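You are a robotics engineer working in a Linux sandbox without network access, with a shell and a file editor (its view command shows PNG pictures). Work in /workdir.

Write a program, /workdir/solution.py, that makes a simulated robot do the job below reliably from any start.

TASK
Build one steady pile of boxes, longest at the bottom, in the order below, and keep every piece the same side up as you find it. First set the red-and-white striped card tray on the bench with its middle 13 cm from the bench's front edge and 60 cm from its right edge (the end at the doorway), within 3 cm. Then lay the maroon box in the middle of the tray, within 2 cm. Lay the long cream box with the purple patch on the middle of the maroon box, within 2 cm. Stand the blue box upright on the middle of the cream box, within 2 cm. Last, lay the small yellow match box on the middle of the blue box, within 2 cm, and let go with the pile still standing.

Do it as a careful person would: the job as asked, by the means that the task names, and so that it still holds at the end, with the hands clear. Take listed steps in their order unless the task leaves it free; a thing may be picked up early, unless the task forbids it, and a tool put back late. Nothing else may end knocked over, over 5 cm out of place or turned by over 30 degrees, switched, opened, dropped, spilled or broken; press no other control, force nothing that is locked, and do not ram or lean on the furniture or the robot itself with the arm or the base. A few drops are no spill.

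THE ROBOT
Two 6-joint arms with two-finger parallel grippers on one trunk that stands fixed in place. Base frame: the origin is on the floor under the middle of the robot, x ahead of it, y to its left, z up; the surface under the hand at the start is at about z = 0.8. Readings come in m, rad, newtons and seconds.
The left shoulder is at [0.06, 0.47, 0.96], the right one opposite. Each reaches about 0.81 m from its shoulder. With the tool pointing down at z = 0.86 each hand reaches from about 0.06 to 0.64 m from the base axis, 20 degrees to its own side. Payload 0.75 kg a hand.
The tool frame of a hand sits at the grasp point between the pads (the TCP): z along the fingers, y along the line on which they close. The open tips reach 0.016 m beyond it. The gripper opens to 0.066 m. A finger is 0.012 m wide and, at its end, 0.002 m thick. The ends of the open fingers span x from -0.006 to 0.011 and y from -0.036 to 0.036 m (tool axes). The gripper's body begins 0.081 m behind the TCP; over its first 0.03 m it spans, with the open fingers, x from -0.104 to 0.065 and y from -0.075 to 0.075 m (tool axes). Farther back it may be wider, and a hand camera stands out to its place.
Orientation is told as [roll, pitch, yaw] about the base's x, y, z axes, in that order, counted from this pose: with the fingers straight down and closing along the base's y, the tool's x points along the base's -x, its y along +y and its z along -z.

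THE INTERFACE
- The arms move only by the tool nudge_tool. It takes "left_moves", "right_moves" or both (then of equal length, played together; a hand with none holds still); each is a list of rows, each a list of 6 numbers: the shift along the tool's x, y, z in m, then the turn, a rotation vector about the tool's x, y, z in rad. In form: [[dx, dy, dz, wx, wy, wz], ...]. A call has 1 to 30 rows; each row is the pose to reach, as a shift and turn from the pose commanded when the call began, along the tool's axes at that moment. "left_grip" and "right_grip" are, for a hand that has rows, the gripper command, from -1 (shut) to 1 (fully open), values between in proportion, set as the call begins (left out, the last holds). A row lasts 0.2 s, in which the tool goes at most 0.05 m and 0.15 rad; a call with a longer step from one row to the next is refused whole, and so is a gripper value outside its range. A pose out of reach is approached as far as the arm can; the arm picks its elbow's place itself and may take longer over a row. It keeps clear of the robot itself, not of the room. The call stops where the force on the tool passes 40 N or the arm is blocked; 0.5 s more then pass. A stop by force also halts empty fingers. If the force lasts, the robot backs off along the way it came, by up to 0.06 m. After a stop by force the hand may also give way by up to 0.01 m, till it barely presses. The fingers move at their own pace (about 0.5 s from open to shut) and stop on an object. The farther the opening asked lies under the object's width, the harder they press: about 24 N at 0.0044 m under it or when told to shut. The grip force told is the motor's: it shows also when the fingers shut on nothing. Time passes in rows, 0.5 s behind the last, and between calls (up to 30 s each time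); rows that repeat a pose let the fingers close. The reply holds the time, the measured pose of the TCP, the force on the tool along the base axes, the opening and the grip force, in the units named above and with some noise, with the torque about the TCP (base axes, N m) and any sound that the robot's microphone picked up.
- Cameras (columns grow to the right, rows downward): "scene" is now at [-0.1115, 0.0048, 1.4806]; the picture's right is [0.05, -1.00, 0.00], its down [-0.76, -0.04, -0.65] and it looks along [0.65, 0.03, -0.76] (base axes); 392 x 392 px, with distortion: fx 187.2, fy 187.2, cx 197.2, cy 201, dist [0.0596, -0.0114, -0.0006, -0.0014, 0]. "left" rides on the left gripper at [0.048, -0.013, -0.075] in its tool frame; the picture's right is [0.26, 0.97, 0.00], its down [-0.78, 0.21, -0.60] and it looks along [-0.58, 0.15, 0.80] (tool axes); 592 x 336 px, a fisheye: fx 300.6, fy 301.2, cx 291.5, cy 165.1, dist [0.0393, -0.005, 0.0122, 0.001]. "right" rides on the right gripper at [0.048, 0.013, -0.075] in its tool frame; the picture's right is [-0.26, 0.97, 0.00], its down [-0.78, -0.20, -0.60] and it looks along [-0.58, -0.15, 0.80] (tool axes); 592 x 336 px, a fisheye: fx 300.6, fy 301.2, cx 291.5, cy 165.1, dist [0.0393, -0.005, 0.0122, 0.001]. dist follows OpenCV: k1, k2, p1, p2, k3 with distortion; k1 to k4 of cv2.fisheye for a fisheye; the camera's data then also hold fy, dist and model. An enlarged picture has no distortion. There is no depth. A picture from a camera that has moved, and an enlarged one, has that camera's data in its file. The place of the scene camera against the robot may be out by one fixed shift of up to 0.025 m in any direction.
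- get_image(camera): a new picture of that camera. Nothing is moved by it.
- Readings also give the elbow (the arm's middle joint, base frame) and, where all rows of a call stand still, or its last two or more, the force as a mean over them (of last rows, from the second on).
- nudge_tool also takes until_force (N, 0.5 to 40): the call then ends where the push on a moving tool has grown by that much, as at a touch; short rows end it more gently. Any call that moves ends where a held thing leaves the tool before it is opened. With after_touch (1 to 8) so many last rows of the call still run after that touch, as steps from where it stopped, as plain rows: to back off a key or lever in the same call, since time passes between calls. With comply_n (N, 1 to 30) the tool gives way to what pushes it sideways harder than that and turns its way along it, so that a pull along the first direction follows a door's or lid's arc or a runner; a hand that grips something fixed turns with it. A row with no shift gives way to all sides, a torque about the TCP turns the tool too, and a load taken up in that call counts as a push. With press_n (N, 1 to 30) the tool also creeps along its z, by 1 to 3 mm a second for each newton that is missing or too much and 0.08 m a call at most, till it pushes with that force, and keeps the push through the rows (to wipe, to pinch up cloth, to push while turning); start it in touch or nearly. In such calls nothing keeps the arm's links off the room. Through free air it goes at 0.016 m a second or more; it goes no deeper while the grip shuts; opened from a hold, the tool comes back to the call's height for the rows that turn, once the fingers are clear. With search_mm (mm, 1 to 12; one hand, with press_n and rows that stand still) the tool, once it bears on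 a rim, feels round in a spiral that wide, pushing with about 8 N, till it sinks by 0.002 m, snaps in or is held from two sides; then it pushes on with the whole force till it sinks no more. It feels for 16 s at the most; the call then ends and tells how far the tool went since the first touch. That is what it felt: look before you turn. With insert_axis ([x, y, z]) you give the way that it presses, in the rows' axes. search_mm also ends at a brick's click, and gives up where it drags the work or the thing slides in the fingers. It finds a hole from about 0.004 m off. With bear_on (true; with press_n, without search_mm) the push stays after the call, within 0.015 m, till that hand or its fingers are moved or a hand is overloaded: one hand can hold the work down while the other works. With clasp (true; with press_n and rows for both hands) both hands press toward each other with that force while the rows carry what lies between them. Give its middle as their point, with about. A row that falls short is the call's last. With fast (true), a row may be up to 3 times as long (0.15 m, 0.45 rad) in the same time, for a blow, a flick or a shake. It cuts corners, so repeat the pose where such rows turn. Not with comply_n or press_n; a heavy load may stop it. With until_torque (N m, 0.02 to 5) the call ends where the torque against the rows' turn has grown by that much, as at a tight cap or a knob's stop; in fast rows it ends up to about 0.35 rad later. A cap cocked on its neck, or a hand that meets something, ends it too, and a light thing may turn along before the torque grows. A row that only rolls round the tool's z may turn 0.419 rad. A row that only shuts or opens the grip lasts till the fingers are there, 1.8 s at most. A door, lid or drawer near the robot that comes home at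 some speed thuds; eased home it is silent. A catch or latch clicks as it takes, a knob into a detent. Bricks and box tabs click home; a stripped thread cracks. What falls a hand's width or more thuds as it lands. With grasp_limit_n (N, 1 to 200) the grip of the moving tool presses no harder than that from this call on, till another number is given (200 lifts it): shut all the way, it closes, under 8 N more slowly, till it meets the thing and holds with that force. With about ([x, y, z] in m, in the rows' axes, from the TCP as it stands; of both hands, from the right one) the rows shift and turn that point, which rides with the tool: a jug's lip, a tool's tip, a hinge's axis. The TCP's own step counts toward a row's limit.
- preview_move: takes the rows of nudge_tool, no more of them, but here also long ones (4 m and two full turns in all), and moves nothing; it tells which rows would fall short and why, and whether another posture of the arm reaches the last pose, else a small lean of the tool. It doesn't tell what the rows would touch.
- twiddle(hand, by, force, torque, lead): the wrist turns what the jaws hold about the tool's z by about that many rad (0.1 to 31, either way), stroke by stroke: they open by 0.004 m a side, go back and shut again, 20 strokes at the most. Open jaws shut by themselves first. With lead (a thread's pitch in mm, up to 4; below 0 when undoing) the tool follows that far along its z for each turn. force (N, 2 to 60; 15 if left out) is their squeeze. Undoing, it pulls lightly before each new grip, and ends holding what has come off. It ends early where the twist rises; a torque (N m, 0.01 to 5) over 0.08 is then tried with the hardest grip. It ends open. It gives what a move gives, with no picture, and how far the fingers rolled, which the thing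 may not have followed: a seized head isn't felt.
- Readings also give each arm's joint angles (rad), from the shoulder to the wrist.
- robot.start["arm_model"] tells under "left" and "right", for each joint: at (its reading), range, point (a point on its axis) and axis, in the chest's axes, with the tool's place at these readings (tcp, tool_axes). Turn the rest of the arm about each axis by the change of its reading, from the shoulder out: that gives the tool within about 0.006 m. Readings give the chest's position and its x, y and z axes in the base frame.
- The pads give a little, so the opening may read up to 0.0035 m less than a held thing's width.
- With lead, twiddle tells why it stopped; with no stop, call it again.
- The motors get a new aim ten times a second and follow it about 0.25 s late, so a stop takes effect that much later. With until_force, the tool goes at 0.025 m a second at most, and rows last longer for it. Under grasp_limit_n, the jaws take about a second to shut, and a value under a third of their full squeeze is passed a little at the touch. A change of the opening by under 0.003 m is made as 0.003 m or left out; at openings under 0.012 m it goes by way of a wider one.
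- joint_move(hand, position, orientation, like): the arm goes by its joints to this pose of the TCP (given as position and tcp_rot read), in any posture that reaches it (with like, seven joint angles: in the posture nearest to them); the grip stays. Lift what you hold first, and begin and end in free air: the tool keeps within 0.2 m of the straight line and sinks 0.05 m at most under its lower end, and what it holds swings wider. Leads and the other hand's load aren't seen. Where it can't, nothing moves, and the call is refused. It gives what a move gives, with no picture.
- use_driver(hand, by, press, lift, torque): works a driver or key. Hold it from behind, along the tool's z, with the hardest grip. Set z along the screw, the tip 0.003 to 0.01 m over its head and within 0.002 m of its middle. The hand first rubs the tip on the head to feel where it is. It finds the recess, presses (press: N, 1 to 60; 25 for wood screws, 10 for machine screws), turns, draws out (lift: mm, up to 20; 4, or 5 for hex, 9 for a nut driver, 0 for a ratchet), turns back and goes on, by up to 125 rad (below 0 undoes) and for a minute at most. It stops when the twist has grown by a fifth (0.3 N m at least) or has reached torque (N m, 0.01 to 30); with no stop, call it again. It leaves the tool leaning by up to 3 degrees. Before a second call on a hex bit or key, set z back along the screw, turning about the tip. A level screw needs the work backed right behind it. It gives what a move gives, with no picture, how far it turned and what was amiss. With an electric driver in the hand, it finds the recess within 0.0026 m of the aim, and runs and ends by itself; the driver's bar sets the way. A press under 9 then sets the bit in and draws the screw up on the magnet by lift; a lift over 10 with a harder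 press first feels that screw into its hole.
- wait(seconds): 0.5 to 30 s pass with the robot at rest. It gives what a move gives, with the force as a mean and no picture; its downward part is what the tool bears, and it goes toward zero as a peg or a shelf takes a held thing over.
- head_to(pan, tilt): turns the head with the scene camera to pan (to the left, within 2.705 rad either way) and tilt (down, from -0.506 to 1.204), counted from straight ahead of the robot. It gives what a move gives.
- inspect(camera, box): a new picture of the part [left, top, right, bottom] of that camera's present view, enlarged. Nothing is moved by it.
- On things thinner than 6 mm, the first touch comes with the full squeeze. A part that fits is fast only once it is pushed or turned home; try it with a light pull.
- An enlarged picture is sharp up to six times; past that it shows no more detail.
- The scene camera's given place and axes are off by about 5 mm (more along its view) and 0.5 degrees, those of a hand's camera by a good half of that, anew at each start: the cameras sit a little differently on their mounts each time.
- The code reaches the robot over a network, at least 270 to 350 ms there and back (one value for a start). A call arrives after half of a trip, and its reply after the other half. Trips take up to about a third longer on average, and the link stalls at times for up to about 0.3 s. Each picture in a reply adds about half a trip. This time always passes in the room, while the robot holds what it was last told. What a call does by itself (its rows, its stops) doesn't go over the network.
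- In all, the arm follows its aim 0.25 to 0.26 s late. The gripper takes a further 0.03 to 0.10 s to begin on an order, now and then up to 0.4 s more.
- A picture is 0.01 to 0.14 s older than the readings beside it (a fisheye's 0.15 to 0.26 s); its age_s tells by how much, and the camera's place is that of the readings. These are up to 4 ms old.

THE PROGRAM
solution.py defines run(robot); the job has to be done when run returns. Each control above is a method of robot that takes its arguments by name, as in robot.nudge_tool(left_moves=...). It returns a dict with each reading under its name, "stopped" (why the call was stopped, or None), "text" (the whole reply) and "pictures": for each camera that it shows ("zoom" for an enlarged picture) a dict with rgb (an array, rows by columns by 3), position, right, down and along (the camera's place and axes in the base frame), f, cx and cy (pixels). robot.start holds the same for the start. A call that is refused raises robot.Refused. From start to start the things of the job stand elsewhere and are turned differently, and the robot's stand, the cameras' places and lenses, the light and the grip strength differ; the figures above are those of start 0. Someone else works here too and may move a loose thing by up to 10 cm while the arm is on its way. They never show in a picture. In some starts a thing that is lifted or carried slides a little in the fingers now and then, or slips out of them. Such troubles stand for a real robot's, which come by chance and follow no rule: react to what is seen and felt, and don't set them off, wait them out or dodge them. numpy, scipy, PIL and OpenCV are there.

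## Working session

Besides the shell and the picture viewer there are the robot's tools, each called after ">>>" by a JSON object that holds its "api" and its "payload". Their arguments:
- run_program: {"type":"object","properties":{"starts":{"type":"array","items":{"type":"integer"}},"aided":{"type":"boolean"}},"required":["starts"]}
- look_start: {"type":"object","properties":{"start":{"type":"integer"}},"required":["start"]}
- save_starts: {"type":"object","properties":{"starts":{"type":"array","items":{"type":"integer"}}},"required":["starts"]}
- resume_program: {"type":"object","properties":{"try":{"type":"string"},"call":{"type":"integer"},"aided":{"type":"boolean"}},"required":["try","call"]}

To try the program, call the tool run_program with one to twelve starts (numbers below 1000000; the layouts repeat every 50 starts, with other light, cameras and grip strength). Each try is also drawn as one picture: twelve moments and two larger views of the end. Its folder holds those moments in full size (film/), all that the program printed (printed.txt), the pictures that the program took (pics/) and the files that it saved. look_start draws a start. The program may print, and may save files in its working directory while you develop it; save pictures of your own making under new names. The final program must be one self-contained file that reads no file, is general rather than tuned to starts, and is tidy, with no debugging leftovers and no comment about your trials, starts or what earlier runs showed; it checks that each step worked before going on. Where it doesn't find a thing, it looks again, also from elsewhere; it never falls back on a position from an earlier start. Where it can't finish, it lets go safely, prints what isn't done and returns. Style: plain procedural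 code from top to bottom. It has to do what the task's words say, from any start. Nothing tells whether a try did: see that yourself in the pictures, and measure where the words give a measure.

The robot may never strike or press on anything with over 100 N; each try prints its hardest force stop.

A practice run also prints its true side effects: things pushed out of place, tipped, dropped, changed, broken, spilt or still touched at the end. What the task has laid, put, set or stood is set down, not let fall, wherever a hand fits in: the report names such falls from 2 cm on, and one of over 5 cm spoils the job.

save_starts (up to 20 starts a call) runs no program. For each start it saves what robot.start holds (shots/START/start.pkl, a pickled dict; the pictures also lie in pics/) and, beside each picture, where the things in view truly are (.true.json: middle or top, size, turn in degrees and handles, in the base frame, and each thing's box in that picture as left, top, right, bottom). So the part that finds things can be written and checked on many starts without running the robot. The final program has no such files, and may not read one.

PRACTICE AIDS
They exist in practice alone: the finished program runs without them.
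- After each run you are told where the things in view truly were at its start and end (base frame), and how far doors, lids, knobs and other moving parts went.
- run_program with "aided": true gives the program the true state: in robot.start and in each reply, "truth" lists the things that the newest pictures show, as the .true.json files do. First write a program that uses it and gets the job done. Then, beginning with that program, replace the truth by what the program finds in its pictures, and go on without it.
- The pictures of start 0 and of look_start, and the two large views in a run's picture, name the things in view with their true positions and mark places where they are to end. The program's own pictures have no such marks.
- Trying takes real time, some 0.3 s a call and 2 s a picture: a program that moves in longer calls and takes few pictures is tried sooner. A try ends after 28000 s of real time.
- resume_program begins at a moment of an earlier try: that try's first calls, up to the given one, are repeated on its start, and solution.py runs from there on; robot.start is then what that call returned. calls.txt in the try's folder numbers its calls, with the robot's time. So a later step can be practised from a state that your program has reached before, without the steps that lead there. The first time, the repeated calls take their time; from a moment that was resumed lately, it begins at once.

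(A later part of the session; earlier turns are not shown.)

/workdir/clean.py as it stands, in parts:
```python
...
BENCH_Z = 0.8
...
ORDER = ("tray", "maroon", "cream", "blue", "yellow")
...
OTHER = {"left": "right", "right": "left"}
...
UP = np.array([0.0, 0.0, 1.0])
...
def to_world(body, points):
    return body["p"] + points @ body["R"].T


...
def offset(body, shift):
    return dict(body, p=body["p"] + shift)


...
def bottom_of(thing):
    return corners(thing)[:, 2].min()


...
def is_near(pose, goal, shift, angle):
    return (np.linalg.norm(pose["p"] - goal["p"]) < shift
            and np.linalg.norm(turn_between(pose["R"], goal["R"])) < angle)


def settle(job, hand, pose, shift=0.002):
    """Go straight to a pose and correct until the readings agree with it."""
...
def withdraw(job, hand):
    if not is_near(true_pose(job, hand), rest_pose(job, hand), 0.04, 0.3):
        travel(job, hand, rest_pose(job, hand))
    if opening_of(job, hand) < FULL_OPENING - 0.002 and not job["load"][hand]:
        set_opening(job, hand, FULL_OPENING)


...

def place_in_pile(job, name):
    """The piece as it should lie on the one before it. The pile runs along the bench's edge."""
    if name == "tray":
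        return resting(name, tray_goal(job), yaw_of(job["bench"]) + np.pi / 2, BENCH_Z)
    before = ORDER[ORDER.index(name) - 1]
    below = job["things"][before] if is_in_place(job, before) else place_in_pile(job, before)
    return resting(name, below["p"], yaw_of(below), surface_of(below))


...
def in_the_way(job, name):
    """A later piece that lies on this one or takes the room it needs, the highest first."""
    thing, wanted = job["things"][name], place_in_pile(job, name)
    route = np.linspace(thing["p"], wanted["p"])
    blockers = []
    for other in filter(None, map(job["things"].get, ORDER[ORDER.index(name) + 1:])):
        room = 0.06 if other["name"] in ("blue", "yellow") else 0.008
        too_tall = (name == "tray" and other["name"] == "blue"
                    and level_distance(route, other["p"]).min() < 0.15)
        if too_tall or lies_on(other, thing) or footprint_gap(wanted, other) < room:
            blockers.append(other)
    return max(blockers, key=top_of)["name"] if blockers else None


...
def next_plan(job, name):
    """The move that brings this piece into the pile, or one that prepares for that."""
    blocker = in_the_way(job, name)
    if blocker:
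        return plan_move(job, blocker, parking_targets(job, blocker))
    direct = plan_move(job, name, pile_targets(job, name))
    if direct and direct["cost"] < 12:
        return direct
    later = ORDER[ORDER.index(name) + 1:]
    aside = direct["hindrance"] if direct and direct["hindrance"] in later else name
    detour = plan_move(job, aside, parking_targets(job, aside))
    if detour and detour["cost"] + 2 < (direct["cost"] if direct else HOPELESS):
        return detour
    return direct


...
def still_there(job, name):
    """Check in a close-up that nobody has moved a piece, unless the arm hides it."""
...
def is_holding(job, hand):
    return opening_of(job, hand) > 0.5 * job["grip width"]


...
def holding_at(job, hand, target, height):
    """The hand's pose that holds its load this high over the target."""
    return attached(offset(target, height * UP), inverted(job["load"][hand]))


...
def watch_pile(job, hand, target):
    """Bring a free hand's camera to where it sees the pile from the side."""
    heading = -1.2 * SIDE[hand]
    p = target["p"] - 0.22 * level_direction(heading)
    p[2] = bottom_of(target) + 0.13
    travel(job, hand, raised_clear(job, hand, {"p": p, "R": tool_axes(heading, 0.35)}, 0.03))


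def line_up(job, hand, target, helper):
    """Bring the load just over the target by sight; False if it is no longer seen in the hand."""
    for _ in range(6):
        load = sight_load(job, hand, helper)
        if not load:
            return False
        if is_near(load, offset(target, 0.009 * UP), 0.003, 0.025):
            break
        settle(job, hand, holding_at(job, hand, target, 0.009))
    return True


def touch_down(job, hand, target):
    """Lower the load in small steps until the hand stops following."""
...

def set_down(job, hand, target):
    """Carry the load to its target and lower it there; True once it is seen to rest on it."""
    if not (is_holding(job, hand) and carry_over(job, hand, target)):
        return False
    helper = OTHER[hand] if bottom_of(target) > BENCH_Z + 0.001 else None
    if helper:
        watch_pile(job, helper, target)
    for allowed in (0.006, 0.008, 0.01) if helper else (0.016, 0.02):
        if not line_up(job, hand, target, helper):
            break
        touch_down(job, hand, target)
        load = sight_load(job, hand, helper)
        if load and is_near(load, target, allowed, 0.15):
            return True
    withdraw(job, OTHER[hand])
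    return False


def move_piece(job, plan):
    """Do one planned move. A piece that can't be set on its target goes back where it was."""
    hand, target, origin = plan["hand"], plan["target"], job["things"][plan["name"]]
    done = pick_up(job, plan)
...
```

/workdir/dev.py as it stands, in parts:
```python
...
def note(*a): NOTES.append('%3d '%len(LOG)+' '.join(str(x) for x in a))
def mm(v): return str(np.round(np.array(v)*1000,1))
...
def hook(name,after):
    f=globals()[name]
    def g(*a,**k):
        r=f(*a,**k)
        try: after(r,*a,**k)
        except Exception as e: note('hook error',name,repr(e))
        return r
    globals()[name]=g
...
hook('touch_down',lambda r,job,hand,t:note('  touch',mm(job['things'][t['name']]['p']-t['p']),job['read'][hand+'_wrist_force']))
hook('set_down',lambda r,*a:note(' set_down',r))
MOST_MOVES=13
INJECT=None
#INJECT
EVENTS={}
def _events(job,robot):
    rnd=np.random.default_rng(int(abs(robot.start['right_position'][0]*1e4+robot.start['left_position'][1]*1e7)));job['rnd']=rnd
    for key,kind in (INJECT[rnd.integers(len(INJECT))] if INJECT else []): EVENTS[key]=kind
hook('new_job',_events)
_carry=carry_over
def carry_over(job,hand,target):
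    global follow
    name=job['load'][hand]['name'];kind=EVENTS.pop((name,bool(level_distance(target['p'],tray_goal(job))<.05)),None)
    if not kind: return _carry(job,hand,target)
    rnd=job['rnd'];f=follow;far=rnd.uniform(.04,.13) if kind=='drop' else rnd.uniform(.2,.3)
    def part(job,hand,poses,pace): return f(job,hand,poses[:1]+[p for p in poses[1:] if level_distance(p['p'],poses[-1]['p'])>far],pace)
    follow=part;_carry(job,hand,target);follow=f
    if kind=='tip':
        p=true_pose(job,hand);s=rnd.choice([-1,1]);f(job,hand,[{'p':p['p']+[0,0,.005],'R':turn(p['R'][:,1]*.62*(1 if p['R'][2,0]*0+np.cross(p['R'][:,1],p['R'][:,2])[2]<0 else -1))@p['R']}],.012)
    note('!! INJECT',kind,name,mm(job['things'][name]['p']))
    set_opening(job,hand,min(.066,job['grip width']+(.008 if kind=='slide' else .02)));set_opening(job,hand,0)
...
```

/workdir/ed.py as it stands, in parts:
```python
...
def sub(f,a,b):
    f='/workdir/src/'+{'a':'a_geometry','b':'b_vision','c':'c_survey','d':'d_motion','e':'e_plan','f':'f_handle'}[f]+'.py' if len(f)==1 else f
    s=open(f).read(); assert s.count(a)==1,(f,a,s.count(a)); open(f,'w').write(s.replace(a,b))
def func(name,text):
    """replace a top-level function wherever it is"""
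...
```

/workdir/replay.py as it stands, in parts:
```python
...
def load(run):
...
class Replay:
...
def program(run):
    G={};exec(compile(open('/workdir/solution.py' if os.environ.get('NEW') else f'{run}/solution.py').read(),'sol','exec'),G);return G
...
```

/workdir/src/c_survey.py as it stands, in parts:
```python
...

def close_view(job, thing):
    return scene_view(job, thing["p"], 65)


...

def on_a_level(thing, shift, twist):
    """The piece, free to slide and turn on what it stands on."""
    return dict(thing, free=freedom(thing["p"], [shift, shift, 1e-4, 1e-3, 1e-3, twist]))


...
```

```bash
cd /workdir && cat slips.py; ls runs | sed 's/_.*//' | sort | uniq -c; for r in 010 011 012 013 014; do python3 slips.py $r 2>&1 | tail -20; done
```

```text
import sys
from devlib import *
for run in sorted(sum([glob.glob(f'runs/{a}*') for a in sys.argv[1:]],[])):
    try: s,log=pickle.load(open(run+'/log.pkl','rb'))
    except: continue
    held={};read=s
    for k,(n,a,rep) in enumerate(log,1):
        if isinstance(rep,str): continue
        if 'clock' in rep: read=rep
        for h in HANDS:
            g=a.get(h+'_grip')
            if g is not None: held[h]={'t':read['clock']} if g==-1 else None
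            if not held.get(h): continue
            pose=read_pose(read,h);T=[t for t in rep.get('truth') or [] if t['name'] in TN and 'centre' in t]
            if 'name' not in held[h]:
                if not T: continue
                held[h]['name']=min(T,key=lambda t:np.linalg.norm(pose['p']-t['centre']))['name']
            T=[t for t in T if t['name']==held[h]['name']]
            if not T: continue
            t=T[0];loc=to_local(pose,np.array(t['centre']));tilt=t.get('tilt',0)
            if 'loc' in held[h]:
                d=loc-held[h]['loc'];far=np.linalg.norm(pose['p']-held[h]['p'])
                lim=(0.004+0.015*far)*(2 if 'tray' in t['name'] else 1)
                if np.linalg.norm(d)>lim or abs(tilt-held[h]['tilt'])>3.5: print(run[5:],k,TN[t['name']],'dt %.1f-%.1f'%(held[h]['c']-held[h]['t'],read['clock']-held[h]['t']),'moved %.0f'%(far*1000),'d',np.round(d*1000),'tilt',held[h]['tilt'],tilt,'z',t['centre'][2],'STOP' if rep.get('stopped') else '')
            held[h].update(loc=loc,p=pose['p'],tilt=tilt,c=read['clock'])
      1 003
      6 004
      1 005
      2 006
      1 007
      1 008
      1 009
      1 010
      6 011
     10 012
     12 013
      8 014
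010_start1 46 blue dt 1.1-8.1 moved 427 d [ 9.  1. -6.] tilt 1 1 z 0.883 
010_start1 277 blue dt 1.1-8.4 moved 390 d [-9. -5.  4.] tilt 0 2 z 0.916 
011_start0 309 yellow dt 2.0-9.1 moved 301 d [ 9. -5.  2.] tilt 0 2 z 0.947 
011_start5 311 yellow dt 1.8-8.9 moved 386 d [17.  9. -1.] tilt 1 3 z 0.876 
011_start5 312 yellow dt 8.9-12.5 moved 191 d [4. 8. 0.] tilt 3 2 z 0.981 
011_start6 42 blue dt 1.9-8.9 moved 410 d [ 8. 10.  2.] tilt 1 3 z 0.854 
011_start6 161 maroon dt 12.4-16.4 moved 21 d [2. 0. 5.] tilt 1 0 z 0.827 
011_start6 242 blue dt 1.8-8.9 moved 415 d [-6. -5. 11.] tilt 0 2 z 0.872 
012_start12 276 blue dt 1.8-8.3 moved 349 d [ -6. -11.   2.] tilt 1 1 z 0.929 
012_start13 120 tray dt 1.9-8.7 moved 265 d [ 15. -12. -11.] tilt 1 1 z 0.819 
012_start16 84 yellow dt 11.2-14.5 moved 9 d [0. 0. 0.] tilt 5 1 z 0.82 
012_start7 317 yellow dt 8.0-13.0 moved 231 d [-4. -8.  2.] tilt 2 4 z 1.001 
012_start9 80 yellow dt 1.9-8.2 moved 255 d [-6. -5.  4.] tilt 1 3 z 0.829 
012_start9 229 blue dt 1.9-8.7 moved 370 d [ 3.  2. 12.] tilt 0 1 z 0.903 
012_start9 270 yellow dt 1.8-8.6 moved 272 d [-4.  7. -2.] tilt 2 0 z 0.986 
013_start16 217 cream dt 1.8-1.8 moved 0 d [ 8.  0. 17.] tilt 0 0 z 0.818 
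013_start16 218 cream dt 1.8-5.5 moved 67 d [46. -5.  5.] tilt 0 0 z 0.818 STOP
013_start16 301 blue dt 23.8-27.8 moved 2 d [ 0.  0. -1.] tilt 4 0 z 0.931 
013_start18 112 yellow dt 10.3-13.7 moved 11 d [ 1. -2.  1.] tilt 1 7 z 0.816 
013_start18 116 yellow dt 15.0-18.2 moved 5 d [-0.  3.  0.] tilt 7 1 z 0.816 
013_start18 186 maroon dt 1.8-7.5 moved 225 d [ 6. -5.  1.] tilt 1 1 z 0.854 
013_start18 229 cream dt 2.0-7.2 moved 195 d [ 6. -8.  4.] tilt 0 2 z 0.87 
013_start20 155 maroon dt 12.7-16.7 moved 20 d [3. 0. 5.] tilt 1 2 z 0.827 
013_start21 88 yellow dt 1.9-8.8 moved 391 d [9. 2. 6.] tilt 1 1 z 0.84 
013_start21 271 blue dt 30.3-31.5 moved 4 d [1. 0. 4.] tilt 1 1 z 0.928 
013_start21 310 yellow dt 1.8-8.7 moved 389 d [ -1. -11.   2.] tilt 1 1 z 0.826 
013_start22 87 yellow dt 1.8-8.7 moved 342 d [  2. -10.   8.] tilt 1 0 z 0.826 
013_start22 196 cream dt 1.9-7.7 moved 231 d [-8.  3. -0.] tilt 0 1 z 0.872 
013_start22 285 yellow dt 1.9-8.7 moved 296 d [-10.   2.   4.] tilt 0 1 z 0.933 
013_start23 119 tray dt 1.8-8.4 moved 208 d [ 11. -10.  -1.] tilt 1 1 z 0.824 
013_start23 234 blue dt 1.8-8.6 moved 310 d [13.  7. -0.] tilt 0 1 z 0.871 
013_start23 235 blue dt 8.6-12.2 moved 152 d [ 2. -8. -4.] tilt 1 2 z 0.931 
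013_start23 273 yellow dt 1.8-8.5 moved 280 d [ 3. -6.  5.] tilt 1 1 z 0.851 
013_start24 296 yellow dt 1.8-8.4 moved 275 d [-1. -8. -7.] tilt 1 1 z 0.854 
013_start24 297 yellow dt 8.4-12.8 moved 193 d [-8. -2. -3.] tilt 1 2 z 0.99 
014_start28 359 blue dt 9.4-11.7 moved 73 d [ 2. -3. -1.] tilt 20 1 z 0.956 
014_start29 50 blue dt 2.5-7.7 moved 222 d [2. 2. 8.] tilt 0 0 z 0.908 
014_start29 51 blue dt 7.7-11.4 moved 2 d [-0.  1. -1.] tilt 0 35 z 0.918 
014_start29 194 blue dt 4.1-10.7 moved 315 d [-7. -2. -3.] tilt 54 43 z 0.853 
014_start29 200 blue dt 13.8-20.5 moved 315 d [ 7. -0.  6.] tilt 43 51 z 0.916 
014_start29 244 yellow dt 13.1-18.7 moved 343 d [1. 2. 0.] tilt 0 4 z 0.812 
014_start29 350 maroon dt 0.0-3.0 moved 18 d [ 4.  0. 14.] tilt 0 0 z 0.823 
014_start50 202 maroon dt 3.1-7.4 moved 131 d [ 4. -5. -1.] tilt 14 1 z 0.862 
014_start50 288 blue dt 7.7-11.4 moved 9 d [0. 1. 2.] tilt 1 35 z 0.869 
014_start50 363 blue dt 2.6-9.5 moved 257 d [-4.  2.  5.] tilt 90 23 z 0.949 
014_start50 364 blue dt 9.5-12.0 moved 84 d [-2.  1.  1.] tilt 23 1 z 0.949 
014_start50 407 yellow dt 2.6-9.4 moved 275 d [11. -6.  3.] tilt 1 1 z 0.929 
014_start51 179 maroon dt 7.8-13.1 moved 11 d [-2. -6. -4.] tilt 9 1 z 0.835 
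014_start51 264 blue dt 7.9-11.6 moved 4 d [-4.  3. -1.] tilt 1 36 z 0.869 
014_start51 345 blue dt 2.5-9.5 moved 277 d [-8.  8. 18.] tilt 90 14 z 0.939 
014_start51 346 blue dt 9.5-11.4 moved 50 d [-3.  2.  2.] tilt 14 1 z 0.938 
014_start53 240 blue dt 8.1-11.9 moved 4 d [ 0.  0. -0.] tilt 1 36 z 0.868 
014_start53 314 blue dt 2.7-9.6 moved 117 d [ 0. -1.  1.] tilt 90 55 z 0.862 
014_start53 315 blue dt 9.6-15.2 moved 142 d [1. 1. 0.] tilt 55 21 z 0.957 
014_start53 316 blue dt 15.2-18.9 moved 68 d [-0.  0. -1.] tilt 21 1 z 0.949 
```

```bash
cd /workdir && cat replay.py; cat mk.sh; cat ed.py; cat rep.py | head -30
```

```text
"""python3 replay.py RUN from to [kinds]: rerun the run's own solution.py (or NEW=1: the current one) on its logged replies; draw the fits between two calls"""
import sys,os,glob,pickle,cv2,numpy as np
def load(run):
    start,log=pickle.load(open(f'{run}/log.pkl','rb'))
    files=[f for f in sorted(glob.glob(f'{run}/pics/*.png'),key=lambda f:int(os.path.basename(f).split('_')[0])) if not os.path.basename(f).startswith('000_')]
    k=0
    for n,a,rep in log:
        if isinstance(rep,dict):
            for c,p in rep['pictures'].items():
                p['file']=files[k] if k<len(files) else None;k+=1
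    return start,log
class Done(BaseException): pass
class Replay:
    class Refused(Exception): pass
    def __init__(s,run,stop=1e9): s.start,s.log=load(run);s.k=0;s.stop=stop
    def __getattr__(s,n):
        def call(**a):
            if s.k>=min(len(s.log),s.stop): raise Done
            m,b,rep=s.log[s.k];s.k+=1
            if m!=n or a.get('camera')!=b.get('camera'): print('diverged at',s.k,n,m);raise Done
            if isinstance(rep,str): raise s.Refused(rep)
            return dict(rep,pictures={c:dict(p,rgb=cv2.imread(p['file'])[...,::-1].copy()) for c,p in rep['pictures'].items()})
        return call
def program(run):
    G={};exec(compile(open('/workdir/solution.py' if os.environ.get('NEW') else f'{run}/solution.py').read(),'sol','exec'),G);return G
def overlay(G,view,things,only=None):
    view=G['current'](view);things=[G['current'](t) for t in things]
    im=view['rgb'].copy();m=np.isfinite(view['robot depth']);im[m]=(im[m]*0.85+np.array([25,0,25])).astype(np.uint8)
    for t in things:
        for u in G['visible_edges'](view,t,things)[1]: cv2.circle(im,tuple(np.int32(u*16)),20,(0,255,0) if t['name']==only else (0,200,255),-1,cv2.LINE_AA,4)
    return im
def sheet(ims,path,W=1500,h=280):
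    ims=[cv2.resize(i,(int(i.shape[1]*h/i.shape[0]),h),interpolation=cv2.INTER_AREA) for i in ims];rows=[[]]
    for i in ims:
        if sum(j.shape[1] for j in rows[-1])+i.shape[1]>W: rows.append([])
        rows[-1].append(i)
    rows=[np.hstack(r) for r in rows];W=max(r.shape[1] for r in rows)
    cv2.imwrite(path,np.vstack([np.pad(r,((0,0),(0,W-r.shape[1]),(0,0))) for r in rows])[...,::-1])
if __name__=='__main__':
    run=glob.glob(f'/workdir/runs/{sys.argv[1]}*')[0];spans=[tuple(map(int,s.split('-'))) for s in sys.argv[2].split(',')]
    kinds=sys.argv[3].split(',') if len(sys.argv)>3 else ['sight_load','sight_hand','still_there','fit_thing']
    G=program(run);r=Replay(run,max(s[-1] for s in spans));ims={}
    ag=G['agreement']
    def spy(views,thing,things):
        res=ag(views,thing,things);who=sys._getframe(1).f_code.co_name
        if who=='<dictcomp>': who='sight_hand'
        G['FITS'][-1]=(who,)+G['FITS'][-1][1:]
        if who in kinds and any(s[0]<=r.k<=s[-1] for s in spans):
            for v in views:
                im=overlay(G,v,list(things) or [thing],thing['name']);cv2.putText(im,'%d %s'%(r.k,who),(4,16),0,.55,(255,255,0),2);ims[r.k,id(v['rgb'])]=im
        return res
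    G['agreement']=spy
    try: G['run'](r)
    except Done: pass
    if os.environ.get('NOTES'): print('\n'.join(n for n in G['NOTES'] if any(s[0]<=int(n.split()[0])<=s[-1] for s in spans)))
    print(len(ims),'pictures');sheet(list(ims.values()),'/workdir/v/a.png',h=int(os.environ.get('H',280)))
#!/bin/bash
cd /workdir; cat src/[a-z]_*.py > clean.py; if [ "$1" = clean ]; then cp clean.py solution.py; else cat clean.py > solution.py; python3 -c "import sys;print(open('dev.py').read().replace('#INJECT',sys.argv[1]),end='')" "$1" >> solution.py; fi; python3 -m py_compile solution.py && wc -l clean.py
import re
def sub(f,a,b):
    f='/workdir/src/'+{'a':'a_geometry','b':'b_vision','c':'c_survey','d':'d_motion','e':'e_plan','f':'f_handle'}[f]+'.py' if len(f)==1 else f
    s=open(f).read(); assert s.count(a)==1,(f,a,s.count(a)); open(f,'w').write(s.replace(a,b))
def func(name,text):
    """replace a top-level function wherever it is"""
    import glob
    for f in glob.glob('/workdir/src/?_*.py'):
        s=open(f).read();m=re.search(r'^def %s\(.*?(?=^def |^# ---|\Z)'%name,s,re.S|re.M)
        if m:
            open(f,'w').write(s[:m.start()]+(text.strip('\n')+'\n\n\n' if text.strip() else '')+s[m.end():]);return
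    raise KeyError(name)
import sys,glob,re
for d in sorted(glob.glob(f'/workdir/runs/{sys.argv[1]}*'),key=lambda d:int(d.split('start')[1])):
    try: L=open(d+'/notes.txt').read().split('\n')
    except: print(d,'no notes');continue
    seq=' '.join(l.split()[2][0]+l.split()[3][0].upper() for l in L if ' PLAN ' in l)
    sv=[l for l in L if ' survey ' in l]
    print('==',d.split('/')[-1],seq,'|',sv and sv[0].split('goal')[1].split('mount')[0],L[-2].strip())
    for l in L:
        bad=re.search('False|FAILED|None|none|STOPPED|TEXT|REFUSED|MISSING|rror|SLID|!!',l)
        m=re.search(r'innov \[(.*?)\] \[(.*?)\] (\d+)/(\d+)',l)
        if m and int(m[3])<0.75*int(m[4]): bad=True
        if bad: print('   ',re.sub(' +',' ',l)[:170])
```

```bash
cd /workdir && cat > mv.py <<'EOF'
# which pieces were moved by someone else, and when
import pickle,sys,glob,numpy as np
TN={'striped card tray':'tray','maroon fuse box':'maroon','gasket shellac box':'cream','blue spark plug box':'blue','yellow match box':'yellow'}
for run in sorted(sum([glob.glob(f'runs/{a}*') for a in sys.argv[1:]],[])):
    try: s,log=pickle.load(open(run+'/log.pkl','rb'))
    except: continue
    last={};read=s;lk={}
    for k,(n,a,rep) in enumerate(log,1):
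        if isinstance(rep,str): continue
        prev=read
        if 'clock' in rep: read=rep
        for t in rep.get('truth') or []:
            if t['name'] in TN and 'centre' in t:
                c=np.array(t['centre']);nm=TN[t['name']]
                if nm in last and np.linalg.norm(c-last[nm])>0.008:
                    dist={h:np.linalg.norm(np.array(read[h+'_position'])-c) for h in('left','right')}
                    held=any(read[h+'_grasp_force']>5 and dist[h]<0.12 for h in dist)
                    if not held and abs(c[2]-last[nm][2])<0.003: print(run[5:],lk[nm],k,'t %.0f'%read['clock'],nm,np.round(last[nm]*1000),np.round((c-last[nm])*1000),'hand dist %.0f'%(min(dist.values())*1000),'holding' if max(read[h+'_grasp_force'] for h in dist)>5 else '')
                last[nm]=c;lk[nm]=k
EOF
python3 mv.py 011 012 013 014
```

```text
011_start0 157 158 t 230 maroon [ 450. -202.  820.] [ 17. -42.   0.] hand dist 82 
011_start0 158 159 t 230 maroon [ 467. -244.  820.] [ 15. -38.   0.] hand dist 86 
011_start5 33 34 t 38 blue [393. -48. 844.] [-21. -73.   0.] hand dist 103 
011_start6 274 275 t 433 yellow [ 451. -378.  807.] [40. 32.  0.] hand dist 80 
012_start12 69 70 t 88 yellow [338. -85. 807.] [ 29. -84.   0.] hand dist 102 
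012_start16 140 141 t 204 maroon [ 498. -216.  820.] [ 10. -65.   0.] hand dist 87 
012_start7 284 285 t 453 yellow [398. 580. 807.] [ 32. -49.   0.] hand dist 71 
013_start14 149 150 t 208 maroon [ 457. -237.  820.] [ 78. -42.   0.] hand dist 116 
013_start16 40 41 t 44 blue [458. 104. 844.] [-51.   3.   0.] hand dist 91 
013_start18 40 41 t 42 blue [465. 193. 844.] [ 55. -39.   0.] hand dist 95 
013_start19 78 79 t 104 yellow [297.  84. 807.] [ 15. -56.   0.] hand dist 71 
013_start21 228 229 t 362 blue [455. 572. 844.] [-26.  74.   0.] hand dist 112 
014_start25 41 42 t 48 blue [465. -35. 844.] [-75. -32.   0.] hand dist 94 
```

```bash
cd /workdir && cat > t24.py <<'EOF'
import sys,glob,numpy as np
from replay import *
run=glob.glob(f'/workdir/runs/{sys.argv[1]}*')[0]
G=program(run);r=Replay(run)
cv=G['close_view'];last=[None]
def close_view(job,t): last[0]=cv(job,t);return last[0]
G['close_view']=close_view
sl=G['sight_load'];state={'n':None}
def sight_load(job,hand,helper=None):
    res=sl(job,hand,helper)
    if res and helper:
        name=res['name'];below=G['ORDER'][G['ORDER'].index(name)-1];t=job['things'][below]
        first=state['n']!=name;state['n']=name
        f=G['fit_thing'](job,[last[0]],G['on_a_level'](t,0.003,0.03))
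        print(sys.argv[1],r.k,'first' if first else '     ',below,'%d/%d %.2f c%.2f'%(f['met'],f['count'],f['share'],f['colour']),'shift %.1f'%(1000*np.linalg.norm(f['p']-t['p'])))
    return res
G['sight_load']=sight_load
try: G['run'](r)
except Done: pass
EOF
ls runs | grep -E '^01[34]' | xargs -P 2 -n 1 python3 t24.py > v/t24.txt 2>&1; grep -c . v/t24.txt; grep first v/t24.txt | sort -k4,4 -k6,6n | awk '{print}' | head -100
```

```text
295
013_start21 315 first blue 45/49 0.92 c1.00 shift 0.4
013_start11 279 first blue 45/49 0.94 c1.00 shift 0.8
013_start13 313 first blue 53/56 0.96 c1.00 shift 0.1
014_start50 412 first blue 51/54 0.96 c1.00 shift 0.8
013_start19 304 first blue 41/43 0.97 c0.95 shift 0.3
014_start25 599 first blue 53/55 0.98 c1.00 shift 0.8
014_start26 444 first blue 39/40 0.98 c1.00 shift 1.4
013_start20 282 first blue 52/53 0.99 c1.00 shift 0.7
013_start22 290 first blue 57/58 0.99 c1.00 shift 0.3
014_start28 403 first blue 68/69 0.99 c1.00 shift 0.2
013_start16 354 first blue 31/31 1.00 c0.98 shift 0.2
013_start17 364 first blue 51/51 1.00 c1.00 shift 0.4
013_start18 319 first blue 44/44 1.00 c1.00 shift 0.1
013_start23 278 first blue 48/48 1.00 c1.00 shift 0.5
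013_start24 301 first blue 36/36 1.00 c1.00 shift 0.4
014_start27 375 first blue 63/64 1.00 c1.00 shift 0.2
014_start51 389 first blue 47/47 1.00 c0.96 shift 0.8
014_start53 361 first blue 51/51 1.00 c0.98 shift 0.2
013_start16 293 first cream 48/49 0.99 c0.91 shift 0.1
013_start11 242 first cream 57/57 1.00 c0.97 shift 0.2
013_start13 267 first cream 57/57 1.00 c0.98 shift 0.1
013_start14 263 first cream 53/53 1.00 c0.93 shift 0.1
013_start17 325 first cream 56/56 1.00 c0.96 shift 0.1
013_start18 276 first cream 52/52 1.00 c0.97 shift 0.3
013_start19 264 first cream 52/52 1.00 c0.97 shift 0.2
013_start20 234 first cream 57/57 1.00 c0.93 shift 0.1
013_start21 262 first cream 55/55 1.00 c0.96 shift 0.1
013_start22 250 first cream 62/62 1.00 c0.93 shift 0.2
013_start23 239 first cream 47/47 1.00 c0.88 shift 0.0
013_start24 266 first cream 56/56 1.00 c0.94 shift 0.1
014_start25 551 first cream 62/63 1.00 c0.98 shift 0.1
014_start26 404 first cream 52/52 1.00 c0.90 shift 0.2
014_start27 336 first cream 69/69 1.00 c0.95 shift 0.0
014_start28 363 first cream 66/66 1.00 c0.97 shift 0.1
014_start50 368 first cream 60/60 1.00 c0.95 shift 0.1
014_start51 350 first cream 52/52 1.00 c0.95 shift 0.1
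014_start53 320 first cream 53/53 1.00 c0.94 shift 0.2
014_start29 428 first maroon 42/51 0.84 c0.00 shift 5.1
013_start11 204 first maroon 57/57 1.00 c0.89 shift 0.4
013_start13 225 first maroon 50/50 1.00 c0.82 shift 1.0
013_start14 222 first maroon 46/46 1.00 c0.82 shift 0.3
013_start14 391 first maroon 46/46 1.00 c0.88 shift 0.4
013_start16 253 first maroon 46/46 1.00 c0.89 shift 0.2
013_start17 284 first maroon 57/57 1.00 c0.73 shift 0.1
013_start18 233 first maroon 45/45 1.00 c0.92 shift 0.3
013_start19 225 first maroon 54/54 1.00 c0.82 shift 0.1
013_start20 197 first maroon 48/49 1.00 c0.91 shift 0.1
013_start21 201 first maroon 45/45 1.00 c0.85 shift 0.1
013_start22 200 first maroon 55/55 1.00 c0.79 shift 0.1
013_start23 199 first maroon 43/43 1.00 c0.90 shift 0.4
013_start24 219 first maroon 48/48 1.00 c0.96 shift 0.3
014_start25 426 first maroon 56/56 1.00 c0.94 shift 0.1
014_start26 287 first maroon 44/44 1.00 c0.78 shift 0.2
014_start27 217 first maroon 54/54 1.00 c0.81 shift 0.3
014_start28 247 first maroon 56/56 1.00 c0.90 shift 0.2
014_start50 251 first maroon 52/52 1.00 c0.91 shift 0.1
014_start51 221 first maroon 51/51 1.00 c0.86 shift 0.1
014_start53 201 first maroon 45/45 1.00 c0.80 shift 0.0
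014_start25 210 first tray 36/69 0.53 c0.52 shift 1.0
013_start16 183 first tray 59/61 0.97 c1.00 shift 0.2
013_start17 246 first tray 67/69 0.97 c0.99 shift 0.2
013_start20 154 first tray 61/63 0.97 c1.00 shift 0.1
013_start21 163 first tray 57/58 0.98 c1.00 shift 0.1
014_start29 385 first tray 71/73 0.98 c1.00 shift 0.1
014_start53 162 first tray 57/59 0.98 c1.00 shift 0.2
013_start22 160 first tray 65/66 0.99 c0.96 shift 0.2
014_start26 248 first tray 60/61 0.99 c1.00 shift 0.2
014_start27 170 first tray 63/64 0.99 c0.99 shift 0.1
014_start28 208 first tray 67/69 0.99 c1.00 shift 0.7
014_start50 206 first tray 65/66 0.99 c1.00 shift 0.2
014_start51 178 first tray 66/68 0.99 c0.99 shift 0.1
013_start11 165 first tray 65/65 1.00 c1.00 shift 0.3
013_start13 166 first tray 61/61 1.00 c0.97 shift 0.3
013_start14 180 first tray 59/59 1.00 c1.00 shift 0.3
013_start18 190 first tray 57/57 1.00 c1.00 shift 0.2
013_start19 185 first tray 63/64 1.00 c1.00 shift 0.1
013_start23 158 first tray 56/57 1.00 c1.00 shift 0.2
013_start24 181 first tray 61/62 1.00 c1.00 shift 0.1
```

```bash
cd /workdir && grep -v first v/t24.txt | awk '{print $5, $0}' | sort -n | head -30; echo; grep -v first v/t24.txt | awk '{print $6, $0}' | sort | head -30 | tail -22;  echo; grep -v first v/t24.txt | awk '{print $8, $0}' | sort -nr | head -10
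```

```text
and The pile is built and the hands are clear.
and The pile is built and the hands are clear.
and The pile is built and the hands are clear.
and The pile is built and the hands are clear.
and The pile is built and the hands are clear.
and The pile is built and the hands are clear.
and The pile is built and the hands are clear.
and The pile is built and the hands are clear.
and The pile is built and the hands are clear.
and The pile is built and the hands are clear.
and The pile is built and the hands are clear.
and The pile is built and the hands are clear.
and The pile is built and the hands are clear.
and The pile is built and the hands are clear.
and The pile is built and the hands are clear.
and The pile is built and the hands are clear.
and The pile is built and the hands are clear.
and The pile is built and the hands are clear.
no Stopped because there is no way to move the maroon piece. Not in the pile: maroon, cream, blue, yellow.
piece Stopped because the blue piece would not stay in its place. Not in the pile: blue, yellow.
0.46 014_start25 290       tray 21/46 0.46 c0.77 shift 1.0
0.49 014_start25 221       tray 34/70 0.49 c0.65 shift 3.8
0.50 014_start25 233       tray 33/67 0.50 c0.71 shift 2.4
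0.51 014_start25 295       tray 24/47 0.51 c0.80 shift 1.1
0.51 014_start25 299       tray 23/47 0.51 c0.79 shift 1.1
0.51 014_start25 303       tray 23/47 0.51 c0.80 shift 0.6
0.51 014_start25 307       tray 24/48 0.51 c0.80 shift 1.0
0.51 014_start25 312       tray 23/47 0.51 c0.79 shift 0.3
0.52 014_start25 217       tray 35/69 0.52 c0.61 shift 4.1
0.52 014_start25 228       tray 37/72 0.52 c0.69 shift 3.0

c0.69 014_start25 228       tray 37/72 0.52 c0.69 shift 3.0
c0.70 014_start25 254       tray 32/61 0.53 c0.70 shift 1.7
c0.71 014_start25 233       tray 33/67 0.50 c0.71 shift 2.4
c0.71 014_start25 237       tray 33/63 0.53 c0.71 shift 2.5
c0.73 014_start25 269       tray 30/51 0.60 c0.73 shift 1.6
c0.74 013_start17 295       maroon 53/53 1.00 c0.74 shift 0.4
c0.74 013_start19 234       maroon 52/52 1.00 c0.74 shift 0.7
c0.74 014_start26 293       maroon 44/44 1.00 c0.74 shift 0.1
c0.74 014_start53 205       maroon 44/44 1.00 c0.74 shift 0.0
c0.74 014_start53 211       maroon 42/42 1.00 c0.74 shift 0.7
c0.75 014_start26 299       maroon 43/43 1.00 c0.75 shift 0.2
c0.75 014_start27 221       maroon 54/54 1.00 c0.75 shift 0.2
c0.75 014_start27 226       maroon 53/54 0.99 c0.75 shift 0.3
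c0.77 014_start25 290       tray 21/46 0.46 c0.77 shift 1.0
c0.78 013_start17 289       maroon 55/55 1.00 c0.78 shift 0.1
c0.78 013_start22 217       maroon 55/55 1.00 c0.78 shift 0.5
c0.79 014_start25 299       tray 23/47 0.51 c0.79 shift 1.1
c0.79 014_start25 312       tray 23/47 0.51 c0.79 shift 0.3
c0.80 013_start17 375       blue 39/43 0.93 c0.80 shift 1.5
c0.80 013_start19 229       maroon 53/53 1.00 c0.80 shift 0.1
c0.80 013_start20 292       blue 47/49 0.97 c0.80 shift 0.5
c0.80 013_start22 211       maroon 54/54 1.00 c0.80 shift 0.1

11.6 013_start14 521       maroon 45/46 0.98 c0.89 shift 11.6
11.6 013_start14 515       maroon 47/47 1.00 c0.89 shift 11.6
11.5 013_start14 511       maroon 47/48 0.99 c0.93 shift 11.5
9.3 014_start29 438       maroon 34/54 0.63 c0.00 shift 9.3
7.8 014_start29 433       maroon 37/56 0.68 c0.14 shift 7.8
4.1 014_start25 217       tray 35/69 0.52 c0.61 shift 4.1
3.8 014_start25 221       tray 34/70 0.49 c0.65 shift 3.8
3.0 014_start25 228       tray 37/72 0.52 c0.69 shift 3.0
2.5 014_start25 237       tray 33/63 0.53 c0.71 shift 2.5
2.4 014_start25 233       tray 33/67 0.50 c0.71 shift 2.4
```

```bash
cd /workdir && cp -r src src_014 && python3 - <<'EOF'
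from ed import *
func('line_up','''
def line_up(job, hand, target, helper):
    """Bring the load just over the target by sight; False if it is blocked or lost from sight."""
    for _ in range(5):
        if is_near(job["things"][target["name"]], offset(target, 0.009 * UP), 0.003, 0.025):
            break
        settle(job, hand, holding_at(job, hand, target, 0.009))
        if job["read"]["stopped"] or not sight_load(job, hand, helper):
            return False
    return True
''')
func('set_down','''
def set_down(job, hand, target):
    """Carry the load to its target and lower it there; True once it is seen to rest on it."""
    if not (is_holding(job, hand) and carry_over(job, hand, target)):
        return False
    on_pile = bottom_of(target) > BENCH_Z + 0.001
    helper = OTHER[hand] if on_pile else None
    if on_pile:
        watch_pile(job, helper, target)
    load = sight_load(job, hand, helper)
    if load and (not on_pile or still_there(job, piece_below(target["name"]))):
        for allowed in (0.006, 0.008, 0.01) if on_pile else (0.016, 0.02):
            if not (load and line_up(job, hand, target, helper)):
                break
            touch_down(job, hand, target)
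            load = sight_load(job, hand, helper)
            if load and is_near(load, target, allowed, 0.15):
                return True
    withdraw(job, OTHER[hand])
    return False
''')
sub('e','''    before = ORDER[ORDER.index(name) - 1]
''','''    before = piece_below(name)
''')
sub('e','''def place_in_pile(job, name):''','''def piece_below(name):
    return ORDER[ORDER.index(name) - 1]


def pieces_above(name):
    return ORDER[ORDER.index(name) + 1:]


def place_in_pile(job, name):''')
sub('e','map(job["things"].get, ORDER[ORDER.index(name) + 1:])','map(job["things"].get, pieces_above(name))')
sub('e','''    later = ORDER[ORDER.index(name) + 1:]
    aside = direct["hindrance"] if direct and direct["hindrance"] in later else name
''','''    aside = direct["hindrance"] if direct and direct["hindrance"] in pieces_above(name) else name
''')
EOF
awk 'length>100{print FILENAME": "FNR": "length}' src/*.py; sed -n 52,72p src/b_vision.py
```

```text
src/a_geometry.py: 47: 104
src/b_vision.py: 312: 106
src/c_survey.py: 103: 101
src/c_survey.py: 106: 103
src/c_survey.py: 244: 106
src/c_survey.py: 246: 110
src/d_motion.py: 106: 103
src/e_plan.py: 201: 102


def mask_robot(job, view, own_hand=None):
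    """Note how near the robot's own parts are in every pixel that they cover."""
    for hand in HANDS:
        pose = true_pose(job, hand)
        solids = finger_solids(opening_of(job, hand))
        grow = 0.001
        if hand != own_hand:
            solids += body_solids(hand)
            grow = 0.003
        solids = [to_world(pose, solid + grow * np.sign(solid - solid.mean(0))) for solid in solids]
        if hand != own_hand:
            joints = forward(job, hand, joint_angles(job, hand))["joints"]
            for start, end in ((joints[1], joints[3]), (joints[3], joints[5])):
                solids += [centre + 0.035 * SIGNS for centre in np.linspace(start, end, 6)]
        for solid in solids:
            points = along_edges(solid, 0.02)
            local = to_local(view, points)
            ahead = local[:, 2] > 0.15 * np.linalg.norm(local, axis=1)
            if ahead.sum() < 3:
```

```bash
cd /workdir && python3 - <<'EOF'
from ed import *
sub('/workdir/dev.py','''INJECT=None
#INJECT
''','''INJECT=None
BLIND=None
#INJECT
if BLIND:
    STATE={'pan':0,'rounds':0,'bench':0}
    hook('turn_head',lambda r,job,pan:STATE.update(pan=pan))
    hook('move_piece',lambda r,*a:STATE.update(rounds=STATE['rounds']+1))
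    _find_in=find_in
    def find_in(job,views,name):
        if 'blind' not in STATE: STATE['blind']=BLIND[job['rnd'].integers(len(BLIND))];note('!! BLIND',STATE['blind'])
        lv=STATE['blind'].get(name,0);scene=views[0]['model']!='fisheye'
        if STATE['rounds']==0 and scene and (lv==2 or lv==1 and STATE['pan']==0): return None
        return _find_in(job,views,name)
    _find_bench=find_bench
    def find_bench(job,views):
        r=_find_bench(job,views);note('!! bench pan',STATE['pan'],r and mm(to_world(r,np.array([.13,.6,0]))))
        return None if STATE['pan']!=0.2 else r
''')
EOF
./mk.sh "BLIND=[{'yellow':1,'tray':1},{'yellow':2,'maroon':1},{'blue':2,'cream':2},{'tray':2,'maroon':2,'yellow':2}];MOST_MOVES=2"
```

```text
1678 clean.py
```

>>> {"api": "run_program", "payload": {"starts": [54,55,56,57,58,59], "aided": true}}

```text
start 54: the program ran to its end; ended at 220 s after 167 calls; force stops 0; side effects: none; picture: runs/015_start54/film.png
truly, at the start (base frame, m): striped card tray middle [0.441, 0.345, 0.81], turned 0.0 degrees; bench front strip top [0.46, 0.08, 0.8], turned -90.0 degrees; maroon fuse box middle [0.463, -0.173, 0.82], turned -90.0 degrees; striped card tray top [0.441, 0.345, 0.802], turned 0.0 degrees; gasket shellac box middle [0.402, -0.22, 0.818], turned -90.0 degrees; blue spark plug box middle [0.441, 0.198, 0.844], turned -21.0 degrees; yellow match box middle [0.409, 0.011, 0.807], turned -65.0 degrees; thread tape spool middle [0.645, -0.09, 0.813], turned -80.0 degrees; teal solenoid coil middle [0.645, -0.202, 0.825], turned -125.0 degrees; black knurled idle screw middle [0.707, -0.13, 0.912], turned 168.0 degrees; hex key middle [0.625, -0.331, 0.807], turned -88.0 degrees; knurled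 coil nut middle [0.705, -0.26, 0.811], turned -90.0 degrees
truly, at the end (base frame, m): striped card tray middle [0.441, 0.345, 0.81], turned 0.0 degrees; bench front strip top [0.46, 0.08, 0.8], turned -90.0 degrees; maroon fuse box middle [0.463, -0.173, 0.82], turned -90.0 degrees; striped card tray top [0.441, 0.345, 0.802], turned 0.0 degrees; gasket shellac box middle [0.402, -0.22, 0.818], turned -90.0 degrees; blue spark plug box middle [0.479, 0.531, 0.844], turned -1.0 degrees; yellow match box middle [0.46, 0.673, 0.807], turned 1.0 degrees; hex key middle [0.625, -0.331, 0.807], turned -88.0 degrees
truly, parts that move: probe rod slides from -85 (shut) to 0 (open) mm: -0 at the start, -0 to -0 on the way, -0 at the end; vice jaw slides from 0 (shut) to 80 (open) mm: 0 at the start, 0 to 0 on the way, 0 at the end
Stopped because the tray piece would not stay in its place. Not in the pile: tray, maroon, cream, blue, yellow.

start 55: the program ran to its end; ended at 222 s after 169 calls; force stops 0; side effects: none; picture: runs/015_start55/film.png
truly, at the start (base frame, m): striped card tray middle [0.429, 0.28, 0.81], turned 0.0 degrees; bench front strip top [0.41, -0.02, 0.8], turned -90.0 degrees; maroon fuse box middle [0.496, -0.228, 0.82], turned -90.0 degrees; striped card tray top [0.429, 0.28, 0.802], turned 0.0 degrees; gasket shellac box middle [0.376, -0.316, 0.818], turned -90.0 degrees; blue spark plug box middle [0.393, -0.048, 0.844], turned 89.0 degrees; yellow match box middle [0.307, -0.013, 0.807], turned -63.0 degrees; thread tape spool middle [0.595, -0.19, 0.813], turned -80.0 degrees; floral cloth middle [0.718, 0.128, 0.804], its own corners [[0.534, 0.334, 0.801], [0.549, -0.08, 0.801], [0.893, -0.08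, 0.801], [0.877, 0.344, 0.801]], 84% lying open; black knurled idle screw middle [0.657, -0.231, 0.912], turned 168.0 degrees
truly, at the end (base frame, m): striped card tray middle [0.429, 0.28, 0.81], turned 0.0 degrees; bench front strip top [0.41, -0.02, 0.8], turned -90.0 degrees; maroon fuse box middle [0.496, -0.228, 0.82], turned -90.0 degrees; striped card tray top [0.429, 0.28, 0.802], turned 0.0 degrees; gasket shellac box middle [0.355, -0.351, 0.818], turned -84.0 degrees; blue spark plug box middle [0.41, -0.511, 0.844], turned 0.0 degrees; yellow match box middle [0.45, -0.369, 0.807], turned 179.0 degrees; hex key middle [0.575, -0.431, 0.807], turned -88.0 degrees; teal solenoid coil middle [0.595, -0.302, 0.825], turned -125.0 degrees; cotton waste wad middle [0.622, 0.458, 0.82]; green screwdriver middle [0.612, -0.516, 0.817], turned -107.0 degrees
Stopped because the tray piece would not stay in its place. Not in the pile: tray, maroon, cream, blue, yellow.

start 56: the program ran to its end; ended at 167 s after 140 calls; force stops 0; side effects: none; picture: runs/015_start56/film.png
truly, at the start (base frame, m): striped card tray middle [0.384, 0.372, 0.81], turned 0.0 degrees; bench front strip top [0.41, 0.03, 0.8], turned -90.0 degrees; maroon fuse box middle [0.511, -0.191, 0.82], turned -90.0 degrees; striped card tray top [0.384, 0.372, 0.802], turned 0.0 degrees; gasket shellac box middle [0.353, -0.242, 0.818], turned -90.0 degrees; blue spark plug box middle [0.499, 0.085, 0.844], turned 135.0 degrees; yellow match box middle [0.307, 0.049, 0.807], turned -118.0 degrees; thread tape spool middle [0.595, -0.14, 0.813], turned -80.0 degrees; black knurled idle screw middle [0.657, -0.181, 0.912], turned 168.0 degrees;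 teal solenoid coil middle [0.595, -0.252, 0.825], turned -125.0 degrees; hex key middle [0.575, -0.381, 0.807], turned -88.0 degrees; knurled coil nut middle [0.655, -0.31, 0.811], turned -90.0 degrees; black-lidded gas reducer middle [0.733, -0.168, 0.857], turned 168.0 degrees
truly, at the end (base frame, m): striped card tray middle [0.384, 0.372, 0.81], turned 0.0 degrees; bench front strip top [0.41, 0.03, 0.8], turned -90.0 degrees; maroon fuse box middle [0.511, -0.191, 0.82], turned -90.0 degrees; striped card tray top [0.384, 0.372, 0.802], turned 0.0 degrees; gasket shellac box middle [0.353, -0.242, 0.818], turned -90.0 degrees; blue spark plug box middle [0.457, 0.561, 0.844], turned 151.0 degrees; yellow match box middle [0.453, -0.381, 0.807], turned -120.0 degrees; hex key middle [0.575, -0.381, 0.807], turned -88.0 degrees; green screwdriver middle [0.612, -0.466, 0.817], turned -107.0 degrees; teal solenoid coil middle [0.595, -0.252, 0.825], turned -125.0 degrees; cotton waste wad middle [0.622, 0.508, 0.82]
truly, parts that move: probe rod slides from -85 (shut) to 0 (open) mm: -0 at the start, -0 to -0 on the way, -0 at the end
Stopped because the tray piece would not stay in its place. Not in the pile: tray, maroon, cream, blue, yellow.

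start 57: the program ran to its end; ended at 230 s after 169 calls; force stops 0; side effects: none; picture: runs/015_start57/film.png
truly, at the start (base frame, m): striped card tray middle [0.482, 0.284, 0.81], turned 0.0 degrees; bench front strip top [0.46, 0.03, 0.8], turned -90.0 degrees; maroon fuse box middle [0.555, -0.218, 0.82], turned -90.0 degrees; striped card tray top [0.482, 0.284, 0.802], turned 0.0 degrees; gasket shellac box middle [0.466, -0.216, 0.818], turned -90.0 degrees; blue spark plug box middle [0.54, 0.031, 0.844], turned 17.0 degrees; yellow match box middle [0.407, 0.085, 0.807], turned -55.0 degrees; thread tape spool middle [0.645, -0.14, 0.813], turned -80.0 degrees; black knurled idle screw middle [0.707, -0.18, 0.912], turned 168.0 degrees; teal solenoid coil middle [0.645, -0.252, 0.825], turned -125.0 degrees; hex key middle [0.625, -0.381, 0.807], turned -88.0 degrees
truly, at the end (base frame, m): striped card tray middle [0.482, 0.284, 0.81], turned 0.0 degrees; bench front strip top [0.46, 0.03, 0.8], turned -90.0 degrees; maroon fuse box middle [0.555, -0.218, 0.82], turned -90.0 degrees; striped card tray top [0.482, 0.284, 0.802], turned 0.0 degrees; gasket shellac box middle [0.466, -0.216, 0.818], turned -90.0 degrees; blue spark plug box middle [0.503, 0.481, 0.844], turned 30.0 degrees; yellow match box middle [0.401, 0.42, 0.807], turned -30.0 degrees; hex key middle [0.625, -0.381, 0.807], turned -88.0 degrees
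truly, parts that move: probe rod slides from -85 (shut) to 0 (open) mm: -0 at the start, -0 to -0 on the way, -0 at the end
Stopped because the tray piece would not stay in its place. Not in the pile: tray, maroon, cream, blue, yellow.

start 58: the program ran to its end; ended at 171 s after 140 calls; force stops 0; side effects: none; picture: runs/015_start58/film.png
truly, at the start (base frame, m): striped card tray middle [0.38, 0.286, 0.81], turned 0.0 degrees; bench front strip top [0.41, 0.03, 0.8], turned -90.0 degrees; maroon fuse box middle [0.426, -0.193, 0.82], turned -90.0 degrees; striped card tray top [0.38, 0.286, 0.802], turned 0.0 degrees; gasket shellac box middle [0.339, -0.205, 0.818], turned -90.0 degrees; blue spark plug box middle [0.412, 0.024, 0.844], turned 42.0 degrees; yellow match box middle [0.318, 0.18, 0.807], turned -10.0 degrees; black knurled idle screw middle [0.657, -0.181, 0.912], turned 168.0 degrees; teal solenoid coil middle [0.595, -0.252, 0.825], turned -125.0 degrees; thread tape spool middle [0.595, -0.14, 0.813], turned -80.0 degrees; hex key middle [0.575, -0.381, 0.807], turned -88.0 degrees
truly, at the end (base frame, m): striped card tray middle [0.408, 0.0, 0.81], turned -90.0 degrees; bench front strip top [0.41, 0.03, 0.8], turned -90.0 degrees; maroon fuse box middle [0.426, -0.193, 0.82], turned -90.0 degrees; striped card tray top [0.408, 0.0, 0.802], turned -90.0 degrees; gasket shellac box middle [0.339, -0.205, 0.818], turned -90.0 degrees; blue spark plug box middle [0.451, 0.462, 0.844], turned 60.0 degrees; yellow match box middle [0.318, 0.18, 0.807], turned -10.0 degrees; hex key middle [0.575, -0.381, 0.807], turned -88.0 degrees; cotton waste wad middle [0.622, 0.508, 0.82]; green screwdriver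 middle [0.612, -0.466, 0.817], turned -107.0 degrees; teal solenoid coil middle [0.595, -0.252, 0.825], turned -125.0 degrees
truly, parts that move: probe rod slides from -85 (shut) to 0 (open) mm: -0 at the start, -0 to -0 on the way, -0 at the end
Stopped because the maroon piece would not stay in its place. Not in the pile: maroon, cream, blue, yellow.

start 59: the program ran to its end; ended at 203 s after 164 calls; force stops 0; side effects: none; picture: runs/015_start59/film.png
truly, at the start (base frame, m): striped card tray middle [0.326, 0.317, 0.81], turned 0.0 degrees; bench front strip top [0.36, 0.03, 0.8], turned -90.0 degrees; maroon fuse box middle [0.464, -0.196, 0.82], turned -90.0 degrees; striped card tray top [0.326, 0.317, 0.802], turned 0.0 degrees; gasket shellac box middle [0.407, -0.193, 0.818], turned -90.0 degrees; blue spark plug box middle [0.429, 0.07, 0.844], turned -56.0 degrees; yellow match box middle [0.329, 0.01, 0.807], turned -168.0 degrees; black knurled idle screw middle [0.607, -0.18, 0.912], turned 168.0 degrees; teal solenoid coil middle [0.545, -0.252, 0.825], turned -125.0 degrees; hex key middle [0.525, -0.381, 0.807], turned -88.0 degrees; thread tape spool middle [0.545, -0.14, 0.813], turned -80.0 degrees; knurled coil nut middle [0.605, -0.31, 0.811], turned -90.0 degrees; green screwdriver middle [0.562, -0.466, 0.817], turned -107.0 degrees; black-lidded gas reducer middle [0.683, -0.167, 0.857], turned 168.0 degrees; 19 mm spanner middle [0.655, -0.437, 0.809], turned -87.0 degrees
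truly, at the end (base frame, m): striped card tray middle [0.326, 0.317, 0.81], turned 0.0 degrees; bench front strip top [0.36, 0.03, 0.8], turned -90.0 degrees; maroon fuse box middle [0.464, -0.196, 0.82], turned -90.0 degrees; striped card tray top [0.326, 0.317, 0.802], turned 0.0 degrees; gasket shellac box middle [0.407, -0.193, 0.818], turned -90.0 degrees; blue spark plug box middle [0.395, 0.499, 0.844], turned 0.0 degrees; yellow match box middle [0.294, -0.238, 0.807], turned -90.0 degrees; hex key middle [0.525, -0.381, 0.807], turned -88.0 degrees; green screwdriver middle [0.562, -0.466, 0.817], turned -107.0 degrees; teal solenoid coil middle [0.545, -0.252, 0.825], turned -125.0 degrees; cotton waste wad middle [0.572, 0.508, 0.82]; black knurled idle screw middle [0.607, -0.18, 0.912], turned 168.0 degrees; knurled coil nut middle [0.605, -0.31, 0.811], turned -90.0 degrees
truly, parts that move: probe rod slides from -85 (shut) to 0 (open) mm: -0 at the start, -0 to -0 on the way, -0 at the end
Stopped because the tray piece would not stay in its place. Not in the pile: tray, maroon, cream, blue, yellow.
```

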